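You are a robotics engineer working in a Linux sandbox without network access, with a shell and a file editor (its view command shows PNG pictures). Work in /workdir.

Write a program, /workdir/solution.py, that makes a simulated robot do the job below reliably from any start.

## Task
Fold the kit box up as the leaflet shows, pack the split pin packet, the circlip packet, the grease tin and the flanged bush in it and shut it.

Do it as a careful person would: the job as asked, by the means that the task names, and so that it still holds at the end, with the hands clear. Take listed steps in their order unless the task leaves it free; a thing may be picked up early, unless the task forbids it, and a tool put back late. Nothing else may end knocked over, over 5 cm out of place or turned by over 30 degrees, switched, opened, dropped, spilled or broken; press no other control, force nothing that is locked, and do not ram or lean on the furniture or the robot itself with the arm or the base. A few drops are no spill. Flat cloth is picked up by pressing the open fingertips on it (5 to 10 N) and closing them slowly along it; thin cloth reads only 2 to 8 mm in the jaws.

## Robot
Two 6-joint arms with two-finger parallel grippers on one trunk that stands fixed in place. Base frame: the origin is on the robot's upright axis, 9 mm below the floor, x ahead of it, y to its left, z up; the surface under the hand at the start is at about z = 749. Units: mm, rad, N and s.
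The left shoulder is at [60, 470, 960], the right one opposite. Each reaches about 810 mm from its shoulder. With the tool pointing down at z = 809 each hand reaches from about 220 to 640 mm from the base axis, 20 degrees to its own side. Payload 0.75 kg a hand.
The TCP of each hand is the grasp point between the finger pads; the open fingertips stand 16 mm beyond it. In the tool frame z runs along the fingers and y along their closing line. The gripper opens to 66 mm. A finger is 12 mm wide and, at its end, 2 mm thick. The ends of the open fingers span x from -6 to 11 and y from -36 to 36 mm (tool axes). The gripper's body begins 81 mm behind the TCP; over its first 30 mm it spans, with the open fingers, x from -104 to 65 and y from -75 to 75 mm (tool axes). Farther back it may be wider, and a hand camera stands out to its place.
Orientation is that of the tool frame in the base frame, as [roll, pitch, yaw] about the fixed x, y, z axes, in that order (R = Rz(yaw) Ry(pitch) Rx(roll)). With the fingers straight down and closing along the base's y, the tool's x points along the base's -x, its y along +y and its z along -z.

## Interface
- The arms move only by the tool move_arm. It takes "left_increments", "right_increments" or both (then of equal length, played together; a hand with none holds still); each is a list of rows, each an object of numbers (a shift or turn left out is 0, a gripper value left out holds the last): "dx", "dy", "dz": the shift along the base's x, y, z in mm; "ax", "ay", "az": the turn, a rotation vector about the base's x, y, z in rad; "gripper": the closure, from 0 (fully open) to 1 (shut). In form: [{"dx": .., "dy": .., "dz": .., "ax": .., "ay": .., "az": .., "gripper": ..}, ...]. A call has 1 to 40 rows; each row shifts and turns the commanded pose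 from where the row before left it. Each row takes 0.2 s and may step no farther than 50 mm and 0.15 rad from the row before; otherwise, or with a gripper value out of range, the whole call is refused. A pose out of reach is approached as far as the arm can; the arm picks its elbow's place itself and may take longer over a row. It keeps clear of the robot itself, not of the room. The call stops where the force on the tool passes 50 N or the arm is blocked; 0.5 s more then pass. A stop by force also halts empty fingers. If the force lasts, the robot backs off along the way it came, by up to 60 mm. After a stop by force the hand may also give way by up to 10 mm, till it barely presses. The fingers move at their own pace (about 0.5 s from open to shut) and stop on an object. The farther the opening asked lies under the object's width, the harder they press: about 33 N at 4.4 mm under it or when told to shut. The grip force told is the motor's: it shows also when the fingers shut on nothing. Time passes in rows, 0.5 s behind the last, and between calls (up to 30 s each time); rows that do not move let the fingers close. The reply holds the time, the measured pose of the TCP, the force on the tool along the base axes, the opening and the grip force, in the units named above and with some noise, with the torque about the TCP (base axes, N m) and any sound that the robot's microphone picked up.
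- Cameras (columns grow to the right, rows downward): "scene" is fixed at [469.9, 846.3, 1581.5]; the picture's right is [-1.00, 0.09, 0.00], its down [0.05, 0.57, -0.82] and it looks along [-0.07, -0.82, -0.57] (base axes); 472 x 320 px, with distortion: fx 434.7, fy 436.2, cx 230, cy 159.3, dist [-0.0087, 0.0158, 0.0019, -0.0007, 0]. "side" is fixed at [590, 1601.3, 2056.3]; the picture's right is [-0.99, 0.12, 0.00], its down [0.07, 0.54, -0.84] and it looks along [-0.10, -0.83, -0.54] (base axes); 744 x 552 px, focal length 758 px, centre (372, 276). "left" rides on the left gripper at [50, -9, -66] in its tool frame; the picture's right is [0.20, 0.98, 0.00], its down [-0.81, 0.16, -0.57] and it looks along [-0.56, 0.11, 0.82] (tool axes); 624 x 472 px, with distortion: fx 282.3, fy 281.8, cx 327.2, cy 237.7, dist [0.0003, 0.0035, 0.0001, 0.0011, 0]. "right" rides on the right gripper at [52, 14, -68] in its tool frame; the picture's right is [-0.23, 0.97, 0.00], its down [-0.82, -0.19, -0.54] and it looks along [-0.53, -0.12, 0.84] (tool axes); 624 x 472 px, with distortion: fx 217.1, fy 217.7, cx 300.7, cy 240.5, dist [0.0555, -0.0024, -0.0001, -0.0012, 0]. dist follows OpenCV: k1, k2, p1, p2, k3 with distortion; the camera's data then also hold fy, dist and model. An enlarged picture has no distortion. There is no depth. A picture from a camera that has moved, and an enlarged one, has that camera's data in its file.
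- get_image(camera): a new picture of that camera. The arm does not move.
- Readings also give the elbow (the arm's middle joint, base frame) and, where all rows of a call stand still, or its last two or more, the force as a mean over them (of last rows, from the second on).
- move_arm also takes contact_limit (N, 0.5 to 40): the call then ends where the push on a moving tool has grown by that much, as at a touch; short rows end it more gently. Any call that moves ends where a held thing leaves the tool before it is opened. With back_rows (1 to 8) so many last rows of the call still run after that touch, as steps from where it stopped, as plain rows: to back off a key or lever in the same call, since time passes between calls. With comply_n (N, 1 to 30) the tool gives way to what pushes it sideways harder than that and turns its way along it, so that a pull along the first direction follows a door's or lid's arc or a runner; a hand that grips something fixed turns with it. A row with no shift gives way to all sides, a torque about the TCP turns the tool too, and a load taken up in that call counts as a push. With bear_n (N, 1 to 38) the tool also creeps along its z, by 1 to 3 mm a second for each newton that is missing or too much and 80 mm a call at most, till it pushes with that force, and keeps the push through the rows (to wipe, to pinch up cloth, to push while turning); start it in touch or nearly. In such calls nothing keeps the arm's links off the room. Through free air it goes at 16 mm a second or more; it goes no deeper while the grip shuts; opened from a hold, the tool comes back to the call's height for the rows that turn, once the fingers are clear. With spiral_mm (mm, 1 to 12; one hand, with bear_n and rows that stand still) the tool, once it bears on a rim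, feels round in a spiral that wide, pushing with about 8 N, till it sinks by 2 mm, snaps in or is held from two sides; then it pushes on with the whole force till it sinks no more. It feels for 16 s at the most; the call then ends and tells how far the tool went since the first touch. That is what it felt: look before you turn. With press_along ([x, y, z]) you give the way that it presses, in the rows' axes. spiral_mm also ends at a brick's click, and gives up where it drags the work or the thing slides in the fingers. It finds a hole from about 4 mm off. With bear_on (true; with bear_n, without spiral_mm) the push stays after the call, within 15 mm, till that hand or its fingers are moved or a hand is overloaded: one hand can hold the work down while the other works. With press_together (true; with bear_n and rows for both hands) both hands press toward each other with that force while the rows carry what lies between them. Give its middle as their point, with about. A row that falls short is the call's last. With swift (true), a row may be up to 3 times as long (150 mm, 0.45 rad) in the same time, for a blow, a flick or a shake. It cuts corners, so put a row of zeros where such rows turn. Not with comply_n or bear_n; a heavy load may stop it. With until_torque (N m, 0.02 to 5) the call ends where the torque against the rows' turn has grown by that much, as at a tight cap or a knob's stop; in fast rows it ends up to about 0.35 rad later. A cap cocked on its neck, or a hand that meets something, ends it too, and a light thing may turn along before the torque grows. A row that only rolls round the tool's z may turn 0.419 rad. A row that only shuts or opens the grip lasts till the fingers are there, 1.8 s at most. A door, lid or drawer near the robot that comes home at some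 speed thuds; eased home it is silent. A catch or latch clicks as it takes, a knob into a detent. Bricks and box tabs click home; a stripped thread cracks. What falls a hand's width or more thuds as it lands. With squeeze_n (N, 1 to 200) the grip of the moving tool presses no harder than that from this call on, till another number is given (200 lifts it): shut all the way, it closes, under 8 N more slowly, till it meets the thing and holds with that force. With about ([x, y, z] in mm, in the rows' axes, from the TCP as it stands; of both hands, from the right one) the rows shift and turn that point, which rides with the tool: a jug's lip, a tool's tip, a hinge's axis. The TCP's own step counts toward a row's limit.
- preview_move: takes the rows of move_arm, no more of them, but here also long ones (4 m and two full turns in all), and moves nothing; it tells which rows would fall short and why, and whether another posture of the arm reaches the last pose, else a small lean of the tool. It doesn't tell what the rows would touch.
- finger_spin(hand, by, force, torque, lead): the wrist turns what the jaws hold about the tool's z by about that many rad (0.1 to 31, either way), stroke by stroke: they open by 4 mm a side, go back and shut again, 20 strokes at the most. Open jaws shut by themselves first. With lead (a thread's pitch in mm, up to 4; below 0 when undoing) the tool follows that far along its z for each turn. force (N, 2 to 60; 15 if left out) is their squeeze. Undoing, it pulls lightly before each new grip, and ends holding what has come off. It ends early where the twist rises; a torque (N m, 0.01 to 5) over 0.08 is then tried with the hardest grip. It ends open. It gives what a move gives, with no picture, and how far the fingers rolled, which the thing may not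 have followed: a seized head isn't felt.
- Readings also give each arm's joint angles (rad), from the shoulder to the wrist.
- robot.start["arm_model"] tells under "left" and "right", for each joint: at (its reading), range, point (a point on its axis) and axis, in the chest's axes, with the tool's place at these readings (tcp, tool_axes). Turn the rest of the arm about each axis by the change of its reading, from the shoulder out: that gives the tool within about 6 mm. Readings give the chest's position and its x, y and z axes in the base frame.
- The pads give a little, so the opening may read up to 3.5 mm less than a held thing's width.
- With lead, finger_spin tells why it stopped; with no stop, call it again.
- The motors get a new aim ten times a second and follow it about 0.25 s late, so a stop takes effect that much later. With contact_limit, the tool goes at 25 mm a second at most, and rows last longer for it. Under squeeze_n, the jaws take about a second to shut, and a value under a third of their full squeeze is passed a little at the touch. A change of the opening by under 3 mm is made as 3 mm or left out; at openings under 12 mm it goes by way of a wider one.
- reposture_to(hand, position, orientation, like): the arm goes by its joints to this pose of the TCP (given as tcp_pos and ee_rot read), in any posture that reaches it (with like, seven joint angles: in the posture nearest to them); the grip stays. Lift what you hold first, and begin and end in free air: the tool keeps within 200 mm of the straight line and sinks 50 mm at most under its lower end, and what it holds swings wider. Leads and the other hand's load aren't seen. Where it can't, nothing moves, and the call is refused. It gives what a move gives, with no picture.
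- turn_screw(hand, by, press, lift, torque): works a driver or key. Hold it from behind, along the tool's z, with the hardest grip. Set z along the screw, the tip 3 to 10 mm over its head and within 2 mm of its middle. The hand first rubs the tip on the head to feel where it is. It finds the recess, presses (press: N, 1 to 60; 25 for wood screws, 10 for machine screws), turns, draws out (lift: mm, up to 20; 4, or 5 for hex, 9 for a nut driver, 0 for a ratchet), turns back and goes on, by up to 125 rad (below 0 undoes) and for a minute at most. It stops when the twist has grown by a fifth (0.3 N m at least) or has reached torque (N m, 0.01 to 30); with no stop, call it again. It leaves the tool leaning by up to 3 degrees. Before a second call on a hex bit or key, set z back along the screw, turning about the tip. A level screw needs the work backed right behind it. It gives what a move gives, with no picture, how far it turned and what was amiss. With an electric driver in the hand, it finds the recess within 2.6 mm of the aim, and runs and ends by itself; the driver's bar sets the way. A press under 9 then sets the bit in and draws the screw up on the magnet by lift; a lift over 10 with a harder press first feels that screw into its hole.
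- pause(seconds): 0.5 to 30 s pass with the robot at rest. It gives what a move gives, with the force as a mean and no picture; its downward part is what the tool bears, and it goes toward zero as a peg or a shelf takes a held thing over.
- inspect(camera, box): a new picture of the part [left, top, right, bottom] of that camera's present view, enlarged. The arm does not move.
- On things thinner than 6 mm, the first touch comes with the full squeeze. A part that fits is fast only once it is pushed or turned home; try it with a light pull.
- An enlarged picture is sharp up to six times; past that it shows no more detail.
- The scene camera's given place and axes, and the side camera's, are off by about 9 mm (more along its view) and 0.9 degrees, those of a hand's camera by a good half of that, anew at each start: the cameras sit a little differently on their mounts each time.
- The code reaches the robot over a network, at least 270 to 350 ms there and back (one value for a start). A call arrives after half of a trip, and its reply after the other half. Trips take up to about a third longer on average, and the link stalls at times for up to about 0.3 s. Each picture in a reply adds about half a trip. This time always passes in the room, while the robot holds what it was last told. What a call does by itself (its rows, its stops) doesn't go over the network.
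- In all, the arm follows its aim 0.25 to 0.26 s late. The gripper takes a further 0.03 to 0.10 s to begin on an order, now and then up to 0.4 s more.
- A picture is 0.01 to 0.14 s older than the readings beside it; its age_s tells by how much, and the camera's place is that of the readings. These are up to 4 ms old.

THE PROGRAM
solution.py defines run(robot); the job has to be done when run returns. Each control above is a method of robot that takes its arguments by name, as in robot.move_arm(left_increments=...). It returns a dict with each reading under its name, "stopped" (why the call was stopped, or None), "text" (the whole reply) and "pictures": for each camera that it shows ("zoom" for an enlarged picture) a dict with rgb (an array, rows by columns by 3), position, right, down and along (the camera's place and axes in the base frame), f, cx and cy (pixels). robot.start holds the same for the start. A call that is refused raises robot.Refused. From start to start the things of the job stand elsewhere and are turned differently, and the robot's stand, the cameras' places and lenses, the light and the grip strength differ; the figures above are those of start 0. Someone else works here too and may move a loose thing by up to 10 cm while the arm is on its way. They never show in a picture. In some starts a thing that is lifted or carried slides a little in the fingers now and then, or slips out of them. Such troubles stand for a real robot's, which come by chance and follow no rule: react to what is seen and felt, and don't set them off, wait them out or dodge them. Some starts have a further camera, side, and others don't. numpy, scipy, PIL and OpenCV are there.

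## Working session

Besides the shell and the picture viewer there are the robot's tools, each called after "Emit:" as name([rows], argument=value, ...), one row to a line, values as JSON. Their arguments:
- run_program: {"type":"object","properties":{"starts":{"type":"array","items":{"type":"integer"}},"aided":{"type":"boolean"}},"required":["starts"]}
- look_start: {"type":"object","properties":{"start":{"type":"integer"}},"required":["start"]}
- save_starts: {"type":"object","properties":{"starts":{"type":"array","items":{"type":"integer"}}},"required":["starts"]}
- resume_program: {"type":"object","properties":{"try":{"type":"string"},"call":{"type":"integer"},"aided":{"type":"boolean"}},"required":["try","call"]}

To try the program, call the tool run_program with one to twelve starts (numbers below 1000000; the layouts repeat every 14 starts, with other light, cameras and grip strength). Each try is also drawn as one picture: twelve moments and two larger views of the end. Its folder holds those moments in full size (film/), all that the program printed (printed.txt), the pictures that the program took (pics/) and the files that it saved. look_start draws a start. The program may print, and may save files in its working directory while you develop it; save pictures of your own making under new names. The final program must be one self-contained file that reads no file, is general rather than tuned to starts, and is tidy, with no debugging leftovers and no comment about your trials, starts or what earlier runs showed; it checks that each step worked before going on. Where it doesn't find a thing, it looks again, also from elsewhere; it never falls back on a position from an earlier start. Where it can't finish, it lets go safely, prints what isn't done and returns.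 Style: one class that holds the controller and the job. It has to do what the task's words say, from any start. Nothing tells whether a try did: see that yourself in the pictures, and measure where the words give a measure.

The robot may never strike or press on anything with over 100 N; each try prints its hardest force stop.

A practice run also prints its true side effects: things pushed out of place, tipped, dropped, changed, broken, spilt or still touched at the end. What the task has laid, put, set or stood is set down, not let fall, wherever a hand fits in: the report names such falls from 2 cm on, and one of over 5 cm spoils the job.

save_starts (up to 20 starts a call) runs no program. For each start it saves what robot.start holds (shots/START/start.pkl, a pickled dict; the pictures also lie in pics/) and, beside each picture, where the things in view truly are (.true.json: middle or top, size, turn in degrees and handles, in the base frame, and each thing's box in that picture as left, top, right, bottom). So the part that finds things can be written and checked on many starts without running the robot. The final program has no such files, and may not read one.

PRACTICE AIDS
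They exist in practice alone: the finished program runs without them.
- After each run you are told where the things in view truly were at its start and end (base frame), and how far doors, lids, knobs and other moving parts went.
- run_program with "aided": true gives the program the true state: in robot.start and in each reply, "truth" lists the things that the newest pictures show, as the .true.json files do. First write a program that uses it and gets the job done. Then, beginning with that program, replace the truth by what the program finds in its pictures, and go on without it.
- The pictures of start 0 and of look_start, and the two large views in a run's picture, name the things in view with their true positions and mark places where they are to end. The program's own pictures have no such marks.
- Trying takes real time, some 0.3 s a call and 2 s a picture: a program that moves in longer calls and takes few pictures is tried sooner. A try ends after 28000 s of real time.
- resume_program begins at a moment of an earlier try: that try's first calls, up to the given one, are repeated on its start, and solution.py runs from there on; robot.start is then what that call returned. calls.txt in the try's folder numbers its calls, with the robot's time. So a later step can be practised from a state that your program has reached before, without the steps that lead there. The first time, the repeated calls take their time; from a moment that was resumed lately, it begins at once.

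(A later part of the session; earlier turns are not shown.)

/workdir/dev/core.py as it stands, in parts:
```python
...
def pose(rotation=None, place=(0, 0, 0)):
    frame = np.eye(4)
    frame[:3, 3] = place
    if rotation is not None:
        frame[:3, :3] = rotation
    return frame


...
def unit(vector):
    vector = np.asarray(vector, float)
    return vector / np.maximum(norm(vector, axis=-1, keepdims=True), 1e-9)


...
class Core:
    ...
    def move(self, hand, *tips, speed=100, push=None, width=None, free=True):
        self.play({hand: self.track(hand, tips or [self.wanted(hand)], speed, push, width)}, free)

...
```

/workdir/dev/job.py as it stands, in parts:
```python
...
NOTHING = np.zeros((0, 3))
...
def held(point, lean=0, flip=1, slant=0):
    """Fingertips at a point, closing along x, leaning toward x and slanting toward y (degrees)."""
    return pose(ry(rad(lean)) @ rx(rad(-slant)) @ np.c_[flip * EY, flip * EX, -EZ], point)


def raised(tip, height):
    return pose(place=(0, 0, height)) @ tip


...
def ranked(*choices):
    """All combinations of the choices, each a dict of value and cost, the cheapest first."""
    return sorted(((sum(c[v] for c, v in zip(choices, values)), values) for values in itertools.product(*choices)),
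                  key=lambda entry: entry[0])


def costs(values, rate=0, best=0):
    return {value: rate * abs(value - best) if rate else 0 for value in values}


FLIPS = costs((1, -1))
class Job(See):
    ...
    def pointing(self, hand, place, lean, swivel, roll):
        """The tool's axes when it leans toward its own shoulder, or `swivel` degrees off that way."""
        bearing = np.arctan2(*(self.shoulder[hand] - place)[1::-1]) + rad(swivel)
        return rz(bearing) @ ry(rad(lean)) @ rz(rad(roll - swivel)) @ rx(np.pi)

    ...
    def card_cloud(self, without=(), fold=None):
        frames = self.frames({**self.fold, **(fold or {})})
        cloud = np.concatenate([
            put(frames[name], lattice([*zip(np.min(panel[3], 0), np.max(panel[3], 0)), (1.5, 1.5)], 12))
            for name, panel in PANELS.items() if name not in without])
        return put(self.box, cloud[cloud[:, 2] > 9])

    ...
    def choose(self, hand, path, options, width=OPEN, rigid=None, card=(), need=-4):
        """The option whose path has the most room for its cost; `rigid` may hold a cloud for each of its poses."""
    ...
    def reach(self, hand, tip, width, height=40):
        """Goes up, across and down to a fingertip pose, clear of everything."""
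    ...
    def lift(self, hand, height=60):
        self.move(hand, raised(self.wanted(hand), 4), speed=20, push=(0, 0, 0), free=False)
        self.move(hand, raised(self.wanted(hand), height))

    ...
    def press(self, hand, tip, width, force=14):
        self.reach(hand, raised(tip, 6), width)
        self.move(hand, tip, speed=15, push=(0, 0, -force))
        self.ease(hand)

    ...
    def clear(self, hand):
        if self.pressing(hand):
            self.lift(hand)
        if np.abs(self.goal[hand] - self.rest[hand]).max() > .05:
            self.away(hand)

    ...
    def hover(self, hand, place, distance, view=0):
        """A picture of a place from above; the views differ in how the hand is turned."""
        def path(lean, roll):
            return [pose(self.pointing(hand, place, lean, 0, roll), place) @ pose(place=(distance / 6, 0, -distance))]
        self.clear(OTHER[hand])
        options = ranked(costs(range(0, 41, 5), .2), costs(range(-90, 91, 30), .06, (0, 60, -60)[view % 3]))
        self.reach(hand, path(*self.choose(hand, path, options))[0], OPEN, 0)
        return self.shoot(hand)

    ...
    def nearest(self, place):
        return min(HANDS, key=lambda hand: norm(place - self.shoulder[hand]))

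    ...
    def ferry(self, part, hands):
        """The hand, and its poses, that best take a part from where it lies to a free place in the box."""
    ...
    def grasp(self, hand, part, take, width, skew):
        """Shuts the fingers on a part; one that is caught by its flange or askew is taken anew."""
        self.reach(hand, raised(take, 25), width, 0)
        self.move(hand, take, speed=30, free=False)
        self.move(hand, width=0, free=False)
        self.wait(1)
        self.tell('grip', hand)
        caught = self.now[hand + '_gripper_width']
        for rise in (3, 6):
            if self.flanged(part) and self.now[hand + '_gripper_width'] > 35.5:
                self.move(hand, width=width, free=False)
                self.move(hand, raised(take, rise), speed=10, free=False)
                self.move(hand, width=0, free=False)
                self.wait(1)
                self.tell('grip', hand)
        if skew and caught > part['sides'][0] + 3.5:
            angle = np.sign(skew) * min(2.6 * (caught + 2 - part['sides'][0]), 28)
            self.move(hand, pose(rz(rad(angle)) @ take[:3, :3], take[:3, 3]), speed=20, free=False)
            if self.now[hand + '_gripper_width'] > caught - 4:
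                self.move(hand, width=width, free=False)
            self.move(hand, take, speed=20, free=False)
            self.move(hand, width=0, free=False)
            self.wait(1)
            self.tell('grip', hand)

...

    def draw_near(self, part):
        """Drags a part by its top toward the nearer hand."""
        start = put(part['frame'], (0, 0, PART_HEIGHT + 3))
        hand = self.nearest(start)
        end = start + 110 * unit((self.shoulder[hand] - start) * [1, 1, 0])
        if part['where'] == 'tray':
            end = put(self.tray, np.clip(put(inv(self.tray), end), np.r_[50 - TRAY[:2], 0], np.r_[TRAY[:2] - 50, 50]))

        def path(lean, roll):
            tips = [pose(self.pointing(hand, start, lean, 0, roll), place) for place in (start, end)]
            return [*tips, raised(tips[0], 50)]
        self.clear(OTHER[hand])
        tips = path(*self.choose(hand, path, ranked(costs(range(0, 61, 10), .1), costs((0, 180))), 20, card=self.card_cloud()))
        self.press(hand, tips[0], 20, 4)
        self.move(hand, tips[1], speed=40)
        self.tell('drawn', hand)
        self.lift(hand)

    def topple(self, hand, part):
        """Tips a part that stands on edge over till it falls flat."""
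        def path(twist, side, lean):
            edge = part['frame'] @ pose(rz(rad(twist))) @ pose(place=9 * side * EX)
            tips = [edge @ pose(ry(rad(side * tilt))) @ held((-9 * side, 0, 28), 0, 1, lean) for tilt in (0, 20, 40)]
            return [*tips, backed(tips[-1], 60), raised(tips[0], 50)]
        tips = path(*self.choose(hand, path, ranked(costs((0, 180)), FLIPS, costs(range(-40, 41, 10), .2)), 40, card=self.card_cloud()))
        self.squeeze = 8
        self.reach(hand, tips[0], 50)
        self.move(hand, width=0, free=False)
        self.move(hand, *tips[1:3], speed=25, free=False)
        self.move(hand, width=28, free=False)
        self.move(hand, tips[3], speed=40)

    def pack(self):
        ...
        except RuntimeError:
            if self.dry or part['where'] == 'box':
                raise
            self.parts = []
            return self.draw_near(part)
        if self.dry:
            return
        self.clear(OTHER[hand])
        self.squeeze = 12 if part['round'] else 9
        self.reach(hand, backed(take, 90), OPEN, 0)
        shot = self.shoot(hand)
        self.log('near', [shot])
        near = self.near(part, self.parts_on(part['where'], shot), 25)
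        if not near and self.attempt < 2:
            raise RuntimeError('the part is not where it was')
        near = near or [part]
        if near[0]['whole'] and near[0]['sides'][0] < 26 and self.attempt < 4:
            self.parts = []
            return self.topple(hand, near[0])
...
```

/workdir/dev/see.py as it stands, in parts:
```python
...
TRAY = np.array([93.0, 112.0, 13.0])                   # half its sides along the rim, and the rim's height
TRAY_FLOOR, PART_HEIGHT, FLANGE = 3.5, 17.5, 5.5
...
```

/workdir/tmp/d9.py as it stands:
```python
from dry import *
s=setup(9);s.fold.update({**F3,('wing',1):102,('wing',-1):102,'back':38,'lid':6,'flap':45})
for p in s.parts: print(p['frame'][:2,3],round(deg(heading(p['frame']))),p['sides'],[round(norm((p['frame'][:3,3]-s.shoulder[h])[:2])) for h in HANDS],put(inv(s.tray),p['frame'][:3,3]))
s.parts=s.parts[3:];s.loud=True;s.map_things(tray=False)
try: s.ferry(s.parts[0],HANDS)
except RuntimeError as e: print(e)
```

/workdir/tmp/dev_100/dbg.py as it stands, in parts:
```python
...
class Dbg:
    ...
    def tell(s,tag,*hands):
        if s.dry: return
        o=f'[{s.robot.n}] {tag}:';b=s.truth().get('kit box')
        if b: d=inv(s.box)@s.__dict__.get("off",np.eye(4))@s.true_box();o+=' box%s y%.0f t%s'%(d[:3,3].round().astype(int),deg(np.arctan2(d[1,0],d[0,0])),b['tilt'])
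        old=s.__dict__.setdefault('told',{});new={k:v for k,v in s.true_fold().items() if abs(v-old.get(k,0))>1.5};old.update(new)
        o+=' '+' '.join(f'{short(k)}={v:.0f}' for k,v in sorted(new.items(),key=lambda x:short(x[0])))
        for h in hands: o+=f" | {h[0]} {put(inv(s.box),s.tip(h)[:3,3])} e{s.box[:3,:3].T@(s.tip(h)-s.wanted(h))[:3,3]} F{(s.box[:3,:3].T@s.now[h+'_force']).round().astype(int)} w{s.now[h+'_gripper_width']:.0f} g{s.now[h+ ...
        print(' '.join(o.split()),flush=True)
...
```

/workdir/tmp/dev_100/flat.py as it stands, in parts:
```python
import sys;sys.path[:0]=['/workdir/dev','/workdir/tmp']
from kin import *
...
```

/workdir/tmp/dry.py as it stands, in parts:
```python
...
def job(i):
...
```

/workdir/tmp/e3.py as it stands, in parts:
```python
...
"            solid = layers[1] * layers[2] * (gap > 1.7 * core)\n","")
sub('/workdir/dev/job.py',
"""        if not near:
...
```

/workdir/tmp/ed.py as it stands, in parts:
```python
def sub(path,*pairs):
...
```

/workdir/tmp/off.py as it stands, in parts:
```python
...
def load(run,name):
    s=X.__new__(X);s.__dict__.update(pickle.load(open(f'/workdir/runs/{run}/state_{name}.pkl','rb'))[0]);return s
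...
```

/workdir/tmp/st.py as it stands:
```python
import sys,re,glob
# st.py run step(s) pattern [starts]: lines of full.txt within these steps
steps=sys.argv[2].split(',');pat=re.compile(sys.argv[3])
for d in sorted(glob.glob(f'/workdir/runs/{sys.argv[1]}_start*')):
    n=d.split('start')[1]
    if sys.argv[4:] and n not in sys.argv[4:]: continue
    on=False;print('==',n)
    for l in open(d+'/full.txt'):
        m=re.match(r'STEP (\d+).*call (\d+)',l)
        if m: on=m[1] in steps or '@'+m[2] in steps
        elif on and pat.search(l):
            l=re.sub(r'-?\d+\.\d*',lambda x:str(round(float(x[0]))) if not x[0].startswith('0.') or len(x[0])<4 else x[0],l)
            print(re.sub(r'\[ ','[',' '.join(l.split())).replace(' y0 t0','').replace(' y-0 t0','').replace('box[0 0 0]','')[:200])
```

```bash
cd /workdir; python - <<'E'
import pickle,glob
for r in('100_start233','094_start219','087_start205'):
  for f in sorted(glob.glob(f'/workdir/runs/{r}/log_*_scan.pkl')):
    d=pickle.load(open(f,'rb'))['things']
    print(r,f[-13:-9],[(d[k]['centre'][:2],d[k]['yaw']) for k in('service kit tray','split pin packet','flanged bush') if k in d])
E
grep -h "drawn" runs/0[89]*/full.txt runs/100*/full.txt | cut -c1-150; python tmp/st.py 100 14,14 . 233 | cut -c1-170;python tmp/st.py 087 14,14 . 205 | cut -c1-170
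```

```text
100_start233 0504 [([531.0, 73.0], -140.0), ([605.0, 50.0], 35.0), ([470.0, 72.0], -56.0)]
100_start233 0546 [([531.0, 73.0], -140.0), ([605.0, 50.0], 35.0), ([504.0, 47.0], -59.0)]
100_start233 0685 [([504.0, 94.0], -140.0), ([572.0, 74.0], 34.0), ([336.0, -105.0], -70.0)]
094_start219 0570 [([531.0, 73.0], -140.0), ([605.0, 50.0], 35.0), ([470.0, 72.0], -56.0)]
094_start219 0618 [([531.0, 73.0], -140.0), ([605.0, 50.0], 35.0), ([469.0, 71.0], -58.0)]
094_start219 0666 [([531.0, 73.0], -140.0), ([605.0, 50.0], 35.0), ([470.0, 71.0], -58.0)]
094_start219 0774 [([531.0, 72.0], -140.0), ([605.0, 50.0], 35.0), ([331.0, -166.0], -93.0)]
094_start219 0819 [([531.0, 72.0], -140.0), ([518.0, 117.0], 33.0), ([331.0, -166.0], -93.0)]
087_start205 0769 [([531.0, 73.0], -140.0), ([605.0, 50.0], 35.0), ([470.0, 72.0], -56.0)]
087_start205 0877 [([531.0, 73.0], -140.0), ([603.0, 52.0], 35.0), ([319.0, -152.0], 12.0)]
087_start205 0888 [([531.0, 73.0], -140.0), ([600.0, 53.0], 34.0), ([319.0, -152.0], 12.0)]
087_start205 0898 [([531.0, 73.0], -140.0), ([597.0, 56.0], 33.0), ([319.0, -152.0], 12.0)]
[700] drawn: box[-1 0 0] y0 t0 | l [-234.5 -151.5 20.4] e[ 9.1 -9.5 -3.6] F[-2 3 -2] w21 g0
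[576] drawn: box[-2 -1 0] y-0 t0 | l [-269.4 -106.4 25. ] e[-0.2 1.1 1. ] F[-1 6 2] w21 g0
[870] drawn: box[0 0 0] y-0 t0 | l [-292.7 -138.2 14.8] e[ 1.9 -5.8 -9.2] F[-1 3 -2] w20 g0
[883] drawn: box[0 0 0] y-0 t0 | l [-291.7 -139.3 16.3] e[ 1.5 -2.9 -7.7] F[-2 3 -2] w20 g0
[892] drawn: box[0 0 0] y-0 t0 | l [-289.3 -141.9 14.7] e[ 1.3 -4.4 -9.3] F[-2 3 -4] w19 g0
[811] drawn: box[0 0 0] y0 t0 | l [-317.6 -95.2 24.9] e[-1.3 -1.5 0.9] F[-1 5 2] w21 g0
[677] drawn: box[1 1 0] y-0 t0 | l [-260.9 -147.1 15.8] e[-0.1 -4.4 -8.2] F[-2 2 -2] w19 g0
== 233
{'limits': 612}
{'limits': 612}
choose l (30, 0) limits 3
[677] drawn: box[1 1 0] | l [-261 -147 16] e[0 -4 -8] F[-2 2 -2] w19 g0
choose l (10, 60) 18
scan 0.62 [(array([578, 71]), array([45, 74]), False, 'tray')]
choose l (0, 0, -15, -15) limits 4
choose l ((3, 0), 6, -10, -20) limits 1
{'limits': 658}
part [576 70] [45 74] True
choose l (0, 0, -15, -15) limits 4
choose l ((3, -9), 6, -10, -15) card 1
[699] grip: box[1 1 0] | l [-291 -81 13] e[0 -2 -1] F[2 -4 4] w44 g8
[705] look 0.59: box[0 1 0]
[707] laid: box[0 1 0] | l [54 -6 13 ] e[0 -2 -3] F[0 0 0] w44 g8
seen [54 -5 3 ] [45 74]
== 205
{'limits': 646}
{'limits': 646}
choose l (30, 0) limits 2
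[870] drawn:  | l [-293 -138 15] e[2 -6 -9] F[-1 3 -2] w20 g0
choose l (10, 60) 18
scan 0.85 [(array([608, 50]), array([45, 74]), False, 'tray')]
{'limits': 714}
{'limits': 714}
choose l (30, 0) limits 3
[883] drawn:  | l [-292 -139 16] e[2 -3 -8] F[-2 3 -2] w20 g0
choose l (15, -60) 18
scan 0.88 [(array([605, 49]), array([45, 73]), False, 'tray')]
{'limits': 714}
{'limits': 714}
choose l (30, 0) limits 4
[892] drawn:  | l [-289 -142 15] e[1 -4 -9] F[-2 3 -4] w19 g0
choose l (10, 0) 18
scan 0.79 [(array([603, 52]), array([46, 74]), False, 'tray')]
choose l (180, -12, 15, 35) limits 0
choose l ((3, -9), 177, 15, 35) card 2
{'limits': 714}
part [605 54] [45 78 ] True
choose l (0, -12, -15, -30) limits 0
choose l ((3, -9), -9, -15, -30) card 1
[911] grip:  | l [-340 -40 17] e[-1 2 1] F[0 1 4] w46 g8
[921] look 0.64: box[0 -1 0]
[923] laid: box[0 -1 0] | l [54 -4 20] e[0 0 4] F[0 -8 6] w43 g7
seen [57 -9 3 ] [46 73]
```

```bash
cd /workdir; cat > tmp/e1.py <<'E'
import sys;sys.path.insert(0,'/workdir/tmp')
from ed import sub
sub('/workdir/dev/job.py',
("    def draw_near(self, part):","    def topple(self"),
'''    def way_in(self, hand, part, length):
        """A shift of a part toward a hand that keeps it on the tray."""
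        start = part['frame'][:3, 3]
        end = start + length * unit((self.shoulder[hand] - start) * [1, 1, 0])
        if part['where'] == 'tray':
            end = put(self.tray, np.clip(put(inv(self.tray), end), np.r_[45 - TRAY[:2], 0], np.r_[TRAY[:2] - 45, 50]))
        return pose(place=end - start)

    def draw_near(self, part):
        """Takes a far part by its near end and slides it within reach."""
        def path(twist, side, lean):
            grip = held((0, side * (part['sides'][1] / 2 - 15) * (not part['round']), 10), 0, 1, side * lean)
            tip = part['frame'] @ pose(rz(rad(twist))) @ grip
            return [tip, self.way_in(hand, part, 80) @ tip, raised(tip, 25)]
        twists = costs(range(0, 360, 30)) if part['round'] else {half + skew: abs(skew) / 3 for half in (0, 180) for skew in (-10, 0, 10)}
        for hand in HANDS:
            try:
                way = self.choose(hand, path, ranked(twists, FLIPS, costs(range(20, 46, 5), .1)), rigid=NOTHING, card=self.card_cloud(), need=-1)
                break
            except RuntimeError:
                continue
        else:
            return self.drag(self.nearest(part['frame'][:3, 3]), part)
        start, end, _ = path(*way)
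        self.clear(OTHER[hand])
        self.grasp(hand, part, start, OPEN, 0)
        self.move(hand, raised(start, 2), raised(end, 2), end, speed=30, free=False)
        self.tell('drawn', hand)
        self.move(hand, width=OPEN, free=False)
        self.move(hand, raised(end, 60))

    def drag(self, hand, part):
        """Drags a part by its top, only a short way since the tray may come along."""
        def path(lean, roll):
            place = put(part['frame'], (0, 0, PART_HEIGHT + 3))
            tip = pose(self.pointing(hand, place, lean, 0, roll), place)
            return [tip, self.way_in(hand, part, 35) @ tip, raised(tip, 50)]
        self.clear(OTHER[hand])
        tips = path(*self.choose(hand, path, ranked(costs(range(0, 61, 10), .1), costs((0, 180))), 20, card=self.card_cloud()))
        self.press(hand, tips[0], 20, 4)
        self.move(hand, tips[1], speed=40)
        self.lift(hand)

''',
"""        self.clear(OTHER[hand])
        self.squeeze = 12 if part['round'] else 9
""","""        self.clear(OTHER[hand])
""",
"""        self.reach(hand, raised(take, 25), width, 0)
""","""        self.squeeze = 12 if part['round'] else 9
        self.reach(hand, raised(take, 25), width, 0)
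""")
E
python tmp/e1.py; cd tmp; cat >> d9.py <<'E'
s.draw_near(s.parts[0])
print(s.way_in('right',s.parts[0],80)[:3,3])
s.parts[0]['frame']=s.way_in('right',s.parts[0],80)@s.parts[0]['frame'];s.ferry(s.parts[0],HANDS)
E
python d9.py
```

```text
[470.  72.] 34 [41. 41.] [571, 680] [ 47.37 -38.44   3.5 ]
[524. 129.] -4 [50. 50.] [576, 758] [-30.63 -47.4    3.5 ]
[527.  -5.] -67 [44. 53.] [666, 659] [53.2  57.18  3.5 ]
[605.  50.] 125 [43. 71.] [688, 753] [-41.9   65.19   3.5 ]
   {'limits': 714}
   {'limits': 714}
no hand can take the part to the box
   {'limits': 72}
   {'limits': 72}
   choose l (40, 0) wrist 7
[-59.99 -52.71   0.  ]
   {'limits': 714}
   choose r (0, 0, 0, 35) limits 10
   choose r ((2, 0), -6.0, 10, 20) card 16
```

```bash
cd /workdir; python - <<'E'
import sys;sys.path.insert(0,'/workdir/tmp')
from ed import sub
sub('/workdir/dev/job.py',"rigid=NOTHING, card=self.card_cloud(), need=-1)","rigid=NOTHING, card=self.card_cloud())","/ 2 - 15) * (not","/ 2 - 13) * (not")
E
cd tmp; python d9.py | tail -6
```

```text
   {'limits': 72}
   choose r (0, 1, 45) limits -4
[-59.99 -52.71   0.  ]
   {'limits': 714}
   choose r (0, 0, 0, 35) limits 10
   choose r ((2, 0), -6.0, 10, 20) card 16
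```

Emit:
run_program(starts=[224,229,231,237,233,238,239,241,245,247,249,251], aided=true)

```text
start 224: the program ran to its end; ended at 1513 s after 678 calls; force stops 0; side effects: none; picture: runs/101_start224/film.png
truly, at the start (base frame, mm): kit box middle [269.0, -138.0, 750.0], turned -136.0 degrees; split pin packet middle [563.0, -13.0, 761.0], turned -57.0 degrees; kit box inside top [270.0, -139.0, 752.0], turned -136.0 degrees; circlip packet middle [510.0, -68.0, 761.0], turned -140.0 degrees; grease tin middle [493.0, 52.0, 761.0], turned -48.0 degrees; flanged bush middle [419.0, 29.0, 762.0], turned 90.0 degrees; kit box lid middle [399.0, -273.0, 750.0], turned to 0.0 degrees (shut 90.0, open 0.0); kit box back wall middle [336.0, -207.0, 750.0], turned to -0.0 degrees (shut 90.0, open 0.0); kit box right lid wing middle [317.0, -355.0, 750.0], turned to 0.0 degrees (shut 90.0, open 0.0); kit box lid flap middle [458.0, -336.0, 750.0], turned to 0.0 degrees (shut 90.0, open 0.0); kit box left lid wing middle [484.0, -195.0, 750.0], turned to 0.0 degrees (shut 90.0, open 0.0); kit box right back ear middle [244.0, -294.0, 750.0], turned to 0.0 degrees (shut 90.0, open 0.0); kit box left back ear middle [426.0, -120.0, 750.0], turned to 0.0 degrees (shut 90.0, open 0.0); kit box right side middle [178.0, -225.0, 750.0], turned to 0.0 degrees (shut 90.0, open 0.0); kit box left side middle [360.0, -51.0, 750.0], turned to 0.0 degrees (shut 90.0, open 0.0); kit box left front ear middle [292.0, 20.0, 750.0], turned to -0.0 degrees (shut 90.0, open 0.0)
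truly, at the end (base frame, mm): kit box middle [307.0, -139.0, 750.0], turned -140.0 degrees; split pin packet middle [361.0, -120.0, 760.0], turned -44.0 degrees; kit box inside top [308.0, -140.0, 752.0], turned -140.0 degrees; circlip packet middle [269.0, -179.0, 760.0], turned -44.0 degrees; grease tin middle [295.0, -124.0, 760.0], turned 19.0 degrees; flanged bush middle [327.0, -166.0, 761.0], turned -39.0 degrees; kit box right back ear middle [294.0, -239.0, 775.0], turned to 89.4 degrees (shut 90.0, open 0.0); kit box back wall middle [354.0, -195.0, 775.0], turned to 87.4 degrees (shut 90.0, open 0.0); kit box right lid wing middle [237.0, -203.0, 781.0], turned to 96.5 degrees (shut 90.0, open 0.0); kit box leaflet middle [430.0, -636.0, 881.0], turned -147.0 degrees; kit box lid middle [311.0, -145.0, 800.0], turned to 92.1 degrees (shut 90.0, open 0.0); kit box right side middle [229.0, -205.0, 775.0], turned to 89.5 degrees (shut 90.0, open 0.0); kit box left back ear middle [408.0, -144.0, 775.0], turned to 89.4 degrees (shut 90.0, open 0.0); kit box wall top middle [263.0, -87.0, 799.0], turned to 92.8 degrees (shut 90.0, open 0.0); kit box left lid wing middle [381.0, -82.0, 781.0], turned to 99.8 degrees (shut 90.0, open 0.0); kit box lid flap middle [268.0, -93.0, 780.0], turned to 87.4 degrees (shut 90.0, open 0.0)
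truly, parts that move: kit box lid turns from 90 (shut) to 0 (open) degrees: 0 at the start, -1.3 to 92.1 on the way, 92.1 at the end; kit box back wall turns from 90 (shut) to 0 (open) degrees: -0 at the start, -0.3 to 90.5 on the way, 87.4 at the end; kit box right lid wing turns from 90 (shut) to 0 (open) degrees: 0 at the start, 0 to 172 on the way, 96.5 at the end; kit box lid flap turns from 90 (shut) to 0 (open) degrees: 0 at the start, 0 to 104.3 on the way, 87.4 at the end; kit box left lid wing turns from 90 (shut) to 0 (open) degrees: 0 at the start, 0 to 172 on the way, 99.8 at the end; kit box right back ear turns from 90 (shut) to 0 (open) degrees: 0 at the start, -16.5 to 137.4 on the way, 89.4 at the end; kit box left back ear turns from 90 (shut) to 0 (open) degrees: 0 at the start, -17.4 to 137.9 on the way, 89.4 at the end; kit box right side turns from 90 (shut) to 0 (open) degrees: 0 at the start, 0 to 144 on the way, 89.5 at the end
DONE {'Rbe': 89, 'back': 87, 'Rw': 96, 'lid': 92, 'Rs': 90, 'Lbe': 89, 'top': 93, 'Rfe': 90, 'Lw': 100, 'flap': 87}

start 229: the program ran to its end; ended at 1682 s after 739 calls; force stops 1, the hardest at 50 N; side effects: none; picture: runs/101_start229/film.png
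truly, at the start (base frame, mm): kit box middle [402.0, -77.0, 745.0], turned -121.0 degrees; split pin packet middle [548.0, 155.0, 755.0], turned -171.0 degrees; kit box inside top [403.0, -78.0, 746.0], turned -121.0 degrees; circlip packet middle [515.0, 92.0, 755.0], turned -79.0 degrees; grease tin middle [466.0, 188.0, 755.0], turned -158.0 degrees; flanged bush middle [432.0, 129.0, 756.0], turned -48.0 degrees; kit box front wall middle [319.0, -27.0, 745.0], turned to -0.0 degrees (shut 90.0, open 0.0); kit box wall top middle [295.0, -13.0, 745.0], turned to -0.0 degrees (shut 90.0, open 0.0); kit box right front ear middle [253.0, -135.0, 745.0], turned to -0.0 degrees (shut 90.0, open 0.0); kit box inner wall middle [272.0, 1.0, 745.0], turned to -0.0 degrees (shut 90.0, open 0.0); kit box right side middle [336.0, -185.0, 745.0], turned to 0.0 degrees (shut 90.0, open 0.0); kit box left front ear middle [384.0, 81.0, 745.0], turned to -0.0 degrees (shut 90.0, open 0.0); kit box back wall middle [484.0, -127.0, 745.0], turned to -0.0 degrees (shut 90.0, open 0.0); kit box left side middle [467.0, 30.0, 745.0], turned to 0.0 degrees (shut 90.0, open 0.0); kit box right back ear middle [418.0, -235.0, 745.0], turned to 0.0 degrees (shut 90.0, open 0.0); service kit tray middle [492.0, 156.0, 750.0], turned -121.0 degrees
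truly, at the end (base frame, mm): kit box middle [328.0, -89.0, 745.0], turned -153.0 degrees; split pin packet middle [283.0, -116.0, 755.0], turned 117.0 degrees; kit box inside top [329.0, -90.0, 746.0], turned -153.0 degrees; circlip packet middle [386.0, -82.0, 755.0], turned -56.0 degrees; grease tin middle [343.0, -118.0, 755.0], turned 66.0 degrees; flanged bush middle [320.0, -68.0, 756.0], turned 26.0 degrees; kit box right back ear middle [293.0, -183.0, 770.0], turned to 89.4 degrees (shut 90.0, open 0.0); kit box back wall middle [362.0, -153.0, 769.0], turned to 87.4 degrees (shut 90.0, open 0.0); kit box right lid wing middle [246.0, -135.0, 777.0], turned to 98.6 degrees (shut 90.0, open 0.0); kit box lid middle [332.0, -95.0, 795.0], turned to 91.7 degrees (shut 90.0, open 0.0); kit box right side middle [238.0, -135.0, 769.0], turned to 89.2 degrees (shut 90.0, open 0.0); kit box left back ear middle [426.0, -116.0, 770.0], turned to 89.4 degrees (shut 90.0, open 0.0); kit box leaflet middle [684.0, -496.0, 876.0], turned -123.0 degrees; kit box left lid wing middle [414.0, -49.0, 777.0], turned to 99.1 degrees (shut 90.0, open 0.0); kit box wall top middle [297.0, -28.0, 794.0], turned to 88.7 degrees (shut 90.0, open 0.0); kit box right front ear middle [233.0, -61.0, 770.0], turned to 89.6 degrees (shut 90.0, open 0.0)
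truly, parts that move: kit box front wall turns from 90 (shut) to 0 (open) degrees: -0 at the start, -2.2 to 92 on the way, 89.4 at the end; kit box wall top turns from 90 (shut) to 0 (open) degrees: -0 at the start, -0 to 96.9 on the way, 88.7 at the end; kit box right front ear turns from 90 (shut) to 0 (open) degrees: -0 at the start, -10.6 to 136.5 on the way, 89.6 at the end; kit box inner wall turns from 90 (shut) to 0 (open) degrees: -0 at the start, -0 to 118.2 on the way, 90.5 at the end; kit box right side turns from 90 (shut) to 0 (open) degrees: 0 at the start, 0 to 141.3 on the way, 89.2 at the end; kit box left front ear turns from 90 (shut) to 0 (open) degrees: -0 at the start, -16.1 to 135.5 on the way, 89.6 at the end; kit box back wall turns from 90 (shut) to 0 (open) degrees: -0 at the start, -0.6 to 90.5 on the way, 87.4 at the end; kit box left side turns from 90 (shut) to 0 (open) degrees: 0 at the start, -0.1 to 143.6 on the way, 89.2 at the end
fold the left front ear: the right hand has no hold
raise the back wall: the box is not where it should be
pack part 4 of 4: a move was stopped in row 1 (right hand): the force on the tool passed its limit at 50 N
DONE {'Rbe': 89, 'back': 87, 'Rw': 99, 'lid': 92, 'Rs': 89, 'Lbe': 89, 'Lw': 99, 'top': 89, 'Rfe': 90}

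start 231: the program ran to its end; ended at 1660 s after 706 calls; force stops 0; side effects: none; picture: runs/101_start231/film.png
truly, at the start (base frame, mm): kit box middle [355.0, -266.0, 735.0], turned -106.0 degrees; split pin packet middle [442.0, 47.0, 747.0], turned -49.0 degrees; kit box inside top [356.0, -266.0, 736.0], turned -106.0 degrees; circlip packet middle [422.0, -54.0, 746.0], turned -52.0 degrees; grease tin middle [350.0, 63.0, 746.0], turned 75.0 degrees; flanged bush middle [318.0, -21.0, 747.0], turned -143.0 degrees; kit box front wall middle [262.0, -240.0, 735.0], turned to -0.0 degrees (shut 90.0, open 0.0); kit box left side middle [389.0, -144.0, 735.0], turned to 0.0 degrees (shut 90.0, open 0.0); kit box wall top middle [235.0, -232.0, 735.0], turned to -0.0 degrees (shut 90.0, open 0.0); kit box back wall middle [447.0, -292.0, 735.0], turned to -0.0 degrees (shut 90.0, open 0.0); kit box left front ear middle [295.0, -118.0, 735.0], turned to -0.0 degrees (shut 90.0, open 0.0); kit box inner wall middle [209.0, -225.0, 735.0], turned to -0.0 degrees (shut 90.0, open 0.0); service kit tray middle [393.0, 4.0, 740.0], turned -103.0 degrees; kit box right side middle [320.0, -387.0, 735.0], turned to 0.0 degrees (shut 90.0, open 0.0); kit box left back ear middle [481.0, -171.0, 735.0], turned to 0.0 degrees (shut 90.0, open 0.0); kit box right front ear middle [227.0, -360.0, 735.0], turned to -0.0 degrees (shut 90.0, open 0.0)
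truly, at the end (base frame, mm): kit box middle [336.0, -231.0, 735.0], turned -131.0 degrees; split pin packet middle [312.0, -282.0, 746.0], turned 137.0 degrees; kit box inside top [337.0, -233.0, 736.0], turned -131.0 degrees; circlip packet middle [373.0, -196.0, 745.0], turned -35.0 degrees; grease tin middle [320.0, -218.0, 745.0], turned 151.0 degrees; flanged bush middle [356.0, -250.0, 746.0], turned 6.0 degrees; kit box right back ear middle [338.0, -332.0, 760.0], turned to 89.4 degrees (shut 90.0, open 0.0); kit box lid middle [341.0, -236.0, 784.0], turned to 92.3 degrees (shut 90.0, open 0.0); kit box right lid wing middle [277.0, -305.0, 766.0], turned to 99.7 degrees (shut 90.0, open 0.0); kit box back wall middle [390.0, -279.0, 760.0], turned to 87.4 degrees (shut 90.0, open 0.0); kit box right side middle [269.0, -308.0, 760.0], turned to 89.7 degrees (shut 90.0, open 0.0); kit box wall top middle [284.0, -186.0, 784.0], turned to 93.4 degrees (shut 90.0, open 0.0); kit box left back ear middle [436.0, -221.0, 760.0], turned to 89.4 degrees (shut 90.0, open 0.0); kit box right front ear middle [237.0, -241.0, 760.0], turned to 89.6 degrees (shut 90.0, open 0.0); kit box lid flap middle [291.0, -192.0, 764.0], turned to 87.3 degrees (shut 90.0, open 0.0); kit box inner wall middle [287.0, -189.0, 760.0], turned to 85.8 degrees (shut 90.0, open 0.0)
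truly, parts that move: kit box front wall turns from 90 (shut) to 0 (open) degrees: -0 at the start, -0.1 to 90.6 on the way, 89.4 at the end; kit box left side turns from 90 (shut) to 0 (open) degrees: 0 at the start, 0 to 144.6 on the way, 89.7 at the end; kit box wall top turns from 90 (shut) to 0 (open) degrees: -0 at the start, -0.2 to 98.3 on the way, 93.4 at the end; kit box back wall turns from 90 (shut) to 0 (open) degrees: -0 at the start, -0.6 to 90.5 on the way, 87.4 at the end; kit box left front ear turns from 90 (shut) to 0 (open) degrees: -0 at the start, -18.4 to 137.8 on the way, 89.6 at the end; kit box inner wall turns from 90 (shut) to 0 (open) degrees: -0 at the start, -0.1 to 117.8 on the way, 85.8 at the end; kit box right side turns from 90 (shut) to 0 (open) degrees: 0 at the start, 0 to 146.4 on the way, 89.7 at the end; kit box left back ear turns from 90 (shut) to 0 (open) degrees: 0 at the start, -18.7 to 135.1 on the way, 89.4 at the end
DONE {'Rbe': 89, 'lid': 92, 'Rw': 100, 'back': 87, 'Rs': 90, 'top': 93, 'Lbe': 89, 'Rfe': 90, 'flap': 87, 'inner': 86}

start 237: the program ran to its end; ended at 2131 s after 876 calls; force stops 0; side effects: none; picture: runs/101_start237/film.png
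truly, at the start (base frame, mm): kit box middle [362.0, -285.0, 732.0], turned -101.0 degrees; split pin packet middle [444.0, 26.0, 744.0], turned -66.0 degrees; kit box inside top [364.0, -285.0, 733.0], turned -101.0 degrees; circlip packet middle [462.0, -73.0, 743.0], turned 149.0 degrees; grease tin middle [371.0, 33.0, 743.0], turned -152.0 degrees; flanged bush middle [349.0, -57.0, 743.0], turned -143.0 degrees; kit box back wall middle [457.0, -304.0, 732.0], turned to -0.0 degrees (shut 90.0, open 0.0); kit box front wall middle [268.0, -265.0, 732.0], turned to -0.0 degrees (shut 90.0, open 0.0); kit box left side middle [387.0, -161.0, 732.0], turned to 0.0 degrees (shut 90.0, open 0.0); service kit tray middle [405.0, -4.0, 737.0], turned -95.0 degrees; kit box wall top middle [241.0, -260.0, 732.0], turned to -0.0 degrees (shut 90.0, open 0.0); kit box left back ear middle [481.0, -180.0, 732.0], turned to 0.0 degrees (shut 90.0, open 0.0); kit box left front ear middle [292.0, -142.0, 732.0], turned to -0.0 degrees (shut 90.0, open 0.0); kit box right side middle [337.0, -408.0, 732.0], turned to 0.0 degrees (shut 90.0, open 0.0); kit box inner wall middle [214.0, -254.0, 732.0], turned to -0.0 degrees (shut 90.0, open 0.0); kit box right back ear middle [431.0, -427.0, 732.0], turned to 0.0 degrees (shut 90.0, open 0.0)
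truly, at the end (base frame, mm): kit box middle [320.0, -235.0, 732.0], turned -133.0 degrees; split pin packet middle [357.0, -200.0, 743.0], turned -41.0 degrees; kit box inside top [321.0, -237.0, 733.0], turned -133.0 degrees; circlip packet middle [282.0, -278.0, 742.0], turned -42.0 degrees; grease tin middle [307.0, -225.0, 742.0], turned -70.0 degrees; flanged bush middle [339.0, -257.0, 742.0], turned 0.0 degrees; kit box right back ear middle [319.0, -336.0, 756.0], turned to 89.4 degrees (shut 90.0, open 0.0); kit box lid middle [325.0, -240.0, 781.0], turned to 92.2 degrees (shut 90.0, open 0.0); kit box back wall middle [373.0, -285.0, 756.0], turned to 87.4 degrees (shut 90.0, open 0.0); kit box right lid wing middle [258.0, -307.0, 763.0], turned to 99.5 degrees (shut 90.0, open 0.0); kit box right side middle [250.0, -309.0, 756.0], turned to 89.7 degrees (shut 90.0, open 0.0); kit box left back ear middle [420.0, -228.0, 756.0], turned to 89.4 degrees (shut 90.0, open 0.0); kit box wall top middle [270.0, -188.0, 780.0], turned to 93.9 degrees (shut 90.0, open 0.0); kit box right front ear middle [220.0, -241.0, 756.0], turned to 89.6 degrees (shut 90.0, open 0.0); kit box lid flap middle [276.0, -194.0, 761.0], turned to 87.3 degrees (shut 90.0, open 0.0); kit box left lid wing middle [387.0, -170.0, 763.0], turned to 100.0 degrees (shut 90.0, open 0.0)
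truly, parts that move: kit box back wall turns from 90 (shut) to 0 (open) degrees: -0 at the start, -0.7 to 90.5 on the way, 87.4 at the end; kit box front wall turns from 90 (shut) to 0 (open) degrees: -0 at the start, -0.1 to 90.5 on the way, 89.4 at the end; kit box left side turns from 90 (shut) to 0 (open) degrees: 0 at the start, 0 to 148.8 on the way, 89.7 at the end; kit box wall top turns from 90 (shut) to 0 (open) degrees: -0 at the start, -0.1 to 125.8 on the way, 93.9 at the end; kit box left back ear turns from 90 (shut) to 0 (open) degrees: 0 at the start, -29.8 to 137.8 on the way, 89.4 at the end; kit box left front ear turns from 90 (shut) to 0 (open) degrees: -0 at the start, -29.4 to 134 on the way, 89.6 at the end; kit box right side turns from 90 (shut) to 0 (open) degrees: 0 at the start, 0 to 147.8 on the way, 89.7 at the end; kit box inner wall turns from 90 (shut) to 0 (open) degrees: -0 at the start, -0.1 to 118.1 on the way, 85.4 at the end
lock the front wall: the front wall is not up
lock the front wall: the front wall is not up
lock the front wall: the front wall is not up
DONE {'Rbe': 89, 'lid': 92, 'back': 87, 'Rw': 100, 'Rs': 90, 'Lbe': 89, 'top': 94, 'Rfe': 90, 'flap': 87, 'Lw': 100}

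start 233: the program ran to its end; ended at 1766 s after 812 calls; force stops 0; side effects: none; picture: runs/101_start233/film.png
truly, at the start (base frame, mm): kit box middle [357.0, -153.0, 744.0], turned -129.0 degrees; split pin packet middle [605.0, 50.0, 756.0], turned 35.0 degrees; kit box inside top [358.0, -154.0, 746.0], turned -129.0 degrees; circlip packet middle [527.0, -5.0, 756.0], turned -157.0 degrees; grease tin middle [524.0, 129.0, 755.0], turned -94.0 degrees; flanged bush middle [470.0, 72.0, 756.0], turned -56.0 degrees; kit box left front ear middle [360.0, 7.0, 744.0], turned to -0.0 degrees (shut 90.0, open 0.0); kit box left side middle [436.0, -55.0, 744.0], turned to 0.0 degrees (shut 90.0, open 0.0); kit box inner wall middle [239.0, -57.0, 744.0], turned to -0.0 degrees (shut 90.0, open 0.0); kit box wall top middle [260.0, -75.0, 744.0], turned to -0.0 degrees (shut 90.0, open 0.0); kit box front wall middle [282.0, -92.0, 744.0], turned to -0.0 degrees (shut 90.0, open 0.0); service kit tray middle [531.0, 73.0, 749.0], turned -140.0 degrees; kit box right side middle [277.0, -251.0, 744.0], turned to 0.0 degrees (shut 90.0, open 0.0); kit box right front ear middle [202.0, -189.0, 744.0], turned to -0.0 degrees (shut 90.0, open 0.0); kit box back wall middle [432.0, -213.0, 744.0], turned to -0.0 degrees (shut 90.0, open 0.0); kit box right back ear middle [352.0, -311.0, 744.0], turned to 0.0 degrees (shut 90.0, open 0.0)
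truly, at the end (base frame, mm): kit box middle [314.0, -142.0, 744.0], turned -143.0 degrees; split pin packet middle [350.0, -105.0, 755.0], turned -48.0 degrees; kit box inside top [315.0, -143.0, 746.0], turned -143.0 degrees; circlip packet middle [319.0, -165.0, 757.0], turned 102.0 degrees; grease tin middle [267.0, -169.0, 755.0], turned -113.0 degrees; flanged bush middle [300.0, -123.0, 755.0], turned -74.0 degrees; kit box right back ear middle [296.0, -241.0, 769.0], turned to 89.4 degrees (shut 90.0, open 0.0); kit box back wall middle [358.0, -200.0, 769.0], turned to 87.4 degrees (shut 90.0, open 0.0); kit box right lid wing middle [241.0, -202.0, 775.0], turned to 96.9 degrees (shut 90.0, open 0.0); kit box lid middle [319.0, -147.0, 793.0], turned to 92.6 degrees (shut 90.0, open 0.0); kit box leaflet middle [511.0, -610.0, 875.0], turned -145.0 degrees; kit box right side middle [233.0, -203.0, 769.0], turned to 89.2 degrees (shut 90.0, open 0.0); kit box left back ear middle [415.0, -152.0, 769.0], turned to 89.4 degrees (shut 90.0, open 0.0); kit box wall top middle [273.0, -87.0, 794.0], turned to 86.4 degrees (shut 90.0, open 0.0); kit box left lid wing middle [392.0, -89.0, 775.0], turned to 98.5 degrees (shut 90.0, open 0.0); kit box lid flap middle [278.0, -93.0, 773.0], turned to 87.1 degrees (shut 90.0, open 0.0)
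truly, parts that move: kit box left front ear turns from 90 (shut) to 0 (open) degrees: -0 at the start, -27.8 to 135.7 on the way, 89.6 at the end; kit box left side turns from 90 (shut) to 0 (open) degrees: 0 at the start, 0 to 148.1 on the way, 89.2 at the end; kit box inner wall turns from 90 (shut) to 0 (open) degrees: -0 at the start, -0.1 to 110.6 on the way, 92.7 at the end; kit box wall top turns from 90 (shut) to 0 (open) degrees: -0 at the start, -0.1 to 94.8 on the way, 86.4 at the end; kit box front wall turns from 90 (shut) to 0 (open) degrees: -0 at the start, -0.1 to 91.6 on the way, 89.4 at the end; kit box right side turns from 90 (shut) to 0 (open) degrees: 0 at the start, 0 to 148.1 on the way, 89.2 at the end; kit box right front ear turns from 90 (shut) to 0 (open) degrees: -0 at the start, -27.8 to 137.6 on the way, 89.6 at the end; kit box back wall turns from 90 (shut) to 0 (open) degrees: -0 at the start, -0.7 to 90.5 on the way, 87.4 at the end
pack part 4 of 4: the part did not go into the box
DONE {'Rbe': 89, 'back': 87, 'Rw': 97, 'lid': 93, 'Rs': 89, 'Lbe': 89, 'top': 86, 'Rfe': 90, 'Lw': 98}

start 238: the program ran to its end; ended at 1721 s after 772 calls; force stops 0; side effects: none; picture: runs/101_start238/film.png
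truly, at the start (base frame, mm): kit box middle [269.0, -138.0, 750.0], turned -136.0 degrees; split pin packet middle [563.0, -13.0, 761.0], turned -57.0 degrees; kit box inside top [270.0, -139.0, 752.0], turned -136.0 degrees; circlip packet middle [510.0, -68.0, 761.0], turned -140.0 degrees; grease tin middle [493.0, 52.0, 761.0], turned -48.0 degrees; flanged bush middle [419.0, 29.0, 762.0], turned 90.0 degrees; kit box left front ear middle [292.0, 20.0, 750.0], turned to -0.0 degrees (shut 90.0, open 0.0); kit box left side middle [360.0, -51.0, 750.0], turned to 0.0 degrees (shut 90.0, open 0.0); service kit tray middle [506.0, 17.0, 755.0], turned -134.0 degrees; kit box front wall middle [202.0, -68.0, 750.0], turned to -0.0 degrees (shut 90.0, open 0.0); kit box wall top middle [183.0, -48.0, 750.0], turned to -0.0 degrees (shut 90.0, open 0.0); kit box left back ear middle [426.0, -120.0, 750.0], turned to 0.0 degrees (shut 90.0, open 0.0); kit box inner wall middle [164.0, -29.0, 750.0], turned to -0.0 degrees (shut 90.0, open 0.0); kit box back wall middle [336.0, -207.0, 750.0], turned to -0.0 degrees (shut 90.0, open 0.0); kit box lid middle [399.0, -273.0, 750.0], turned to 0.0 degrees (shut 90.0, open 0.0); kit box right back ear middle [244.0, -294.0, 750.0], turned to 0.0 degrees (shut 90.0, open 0.0)
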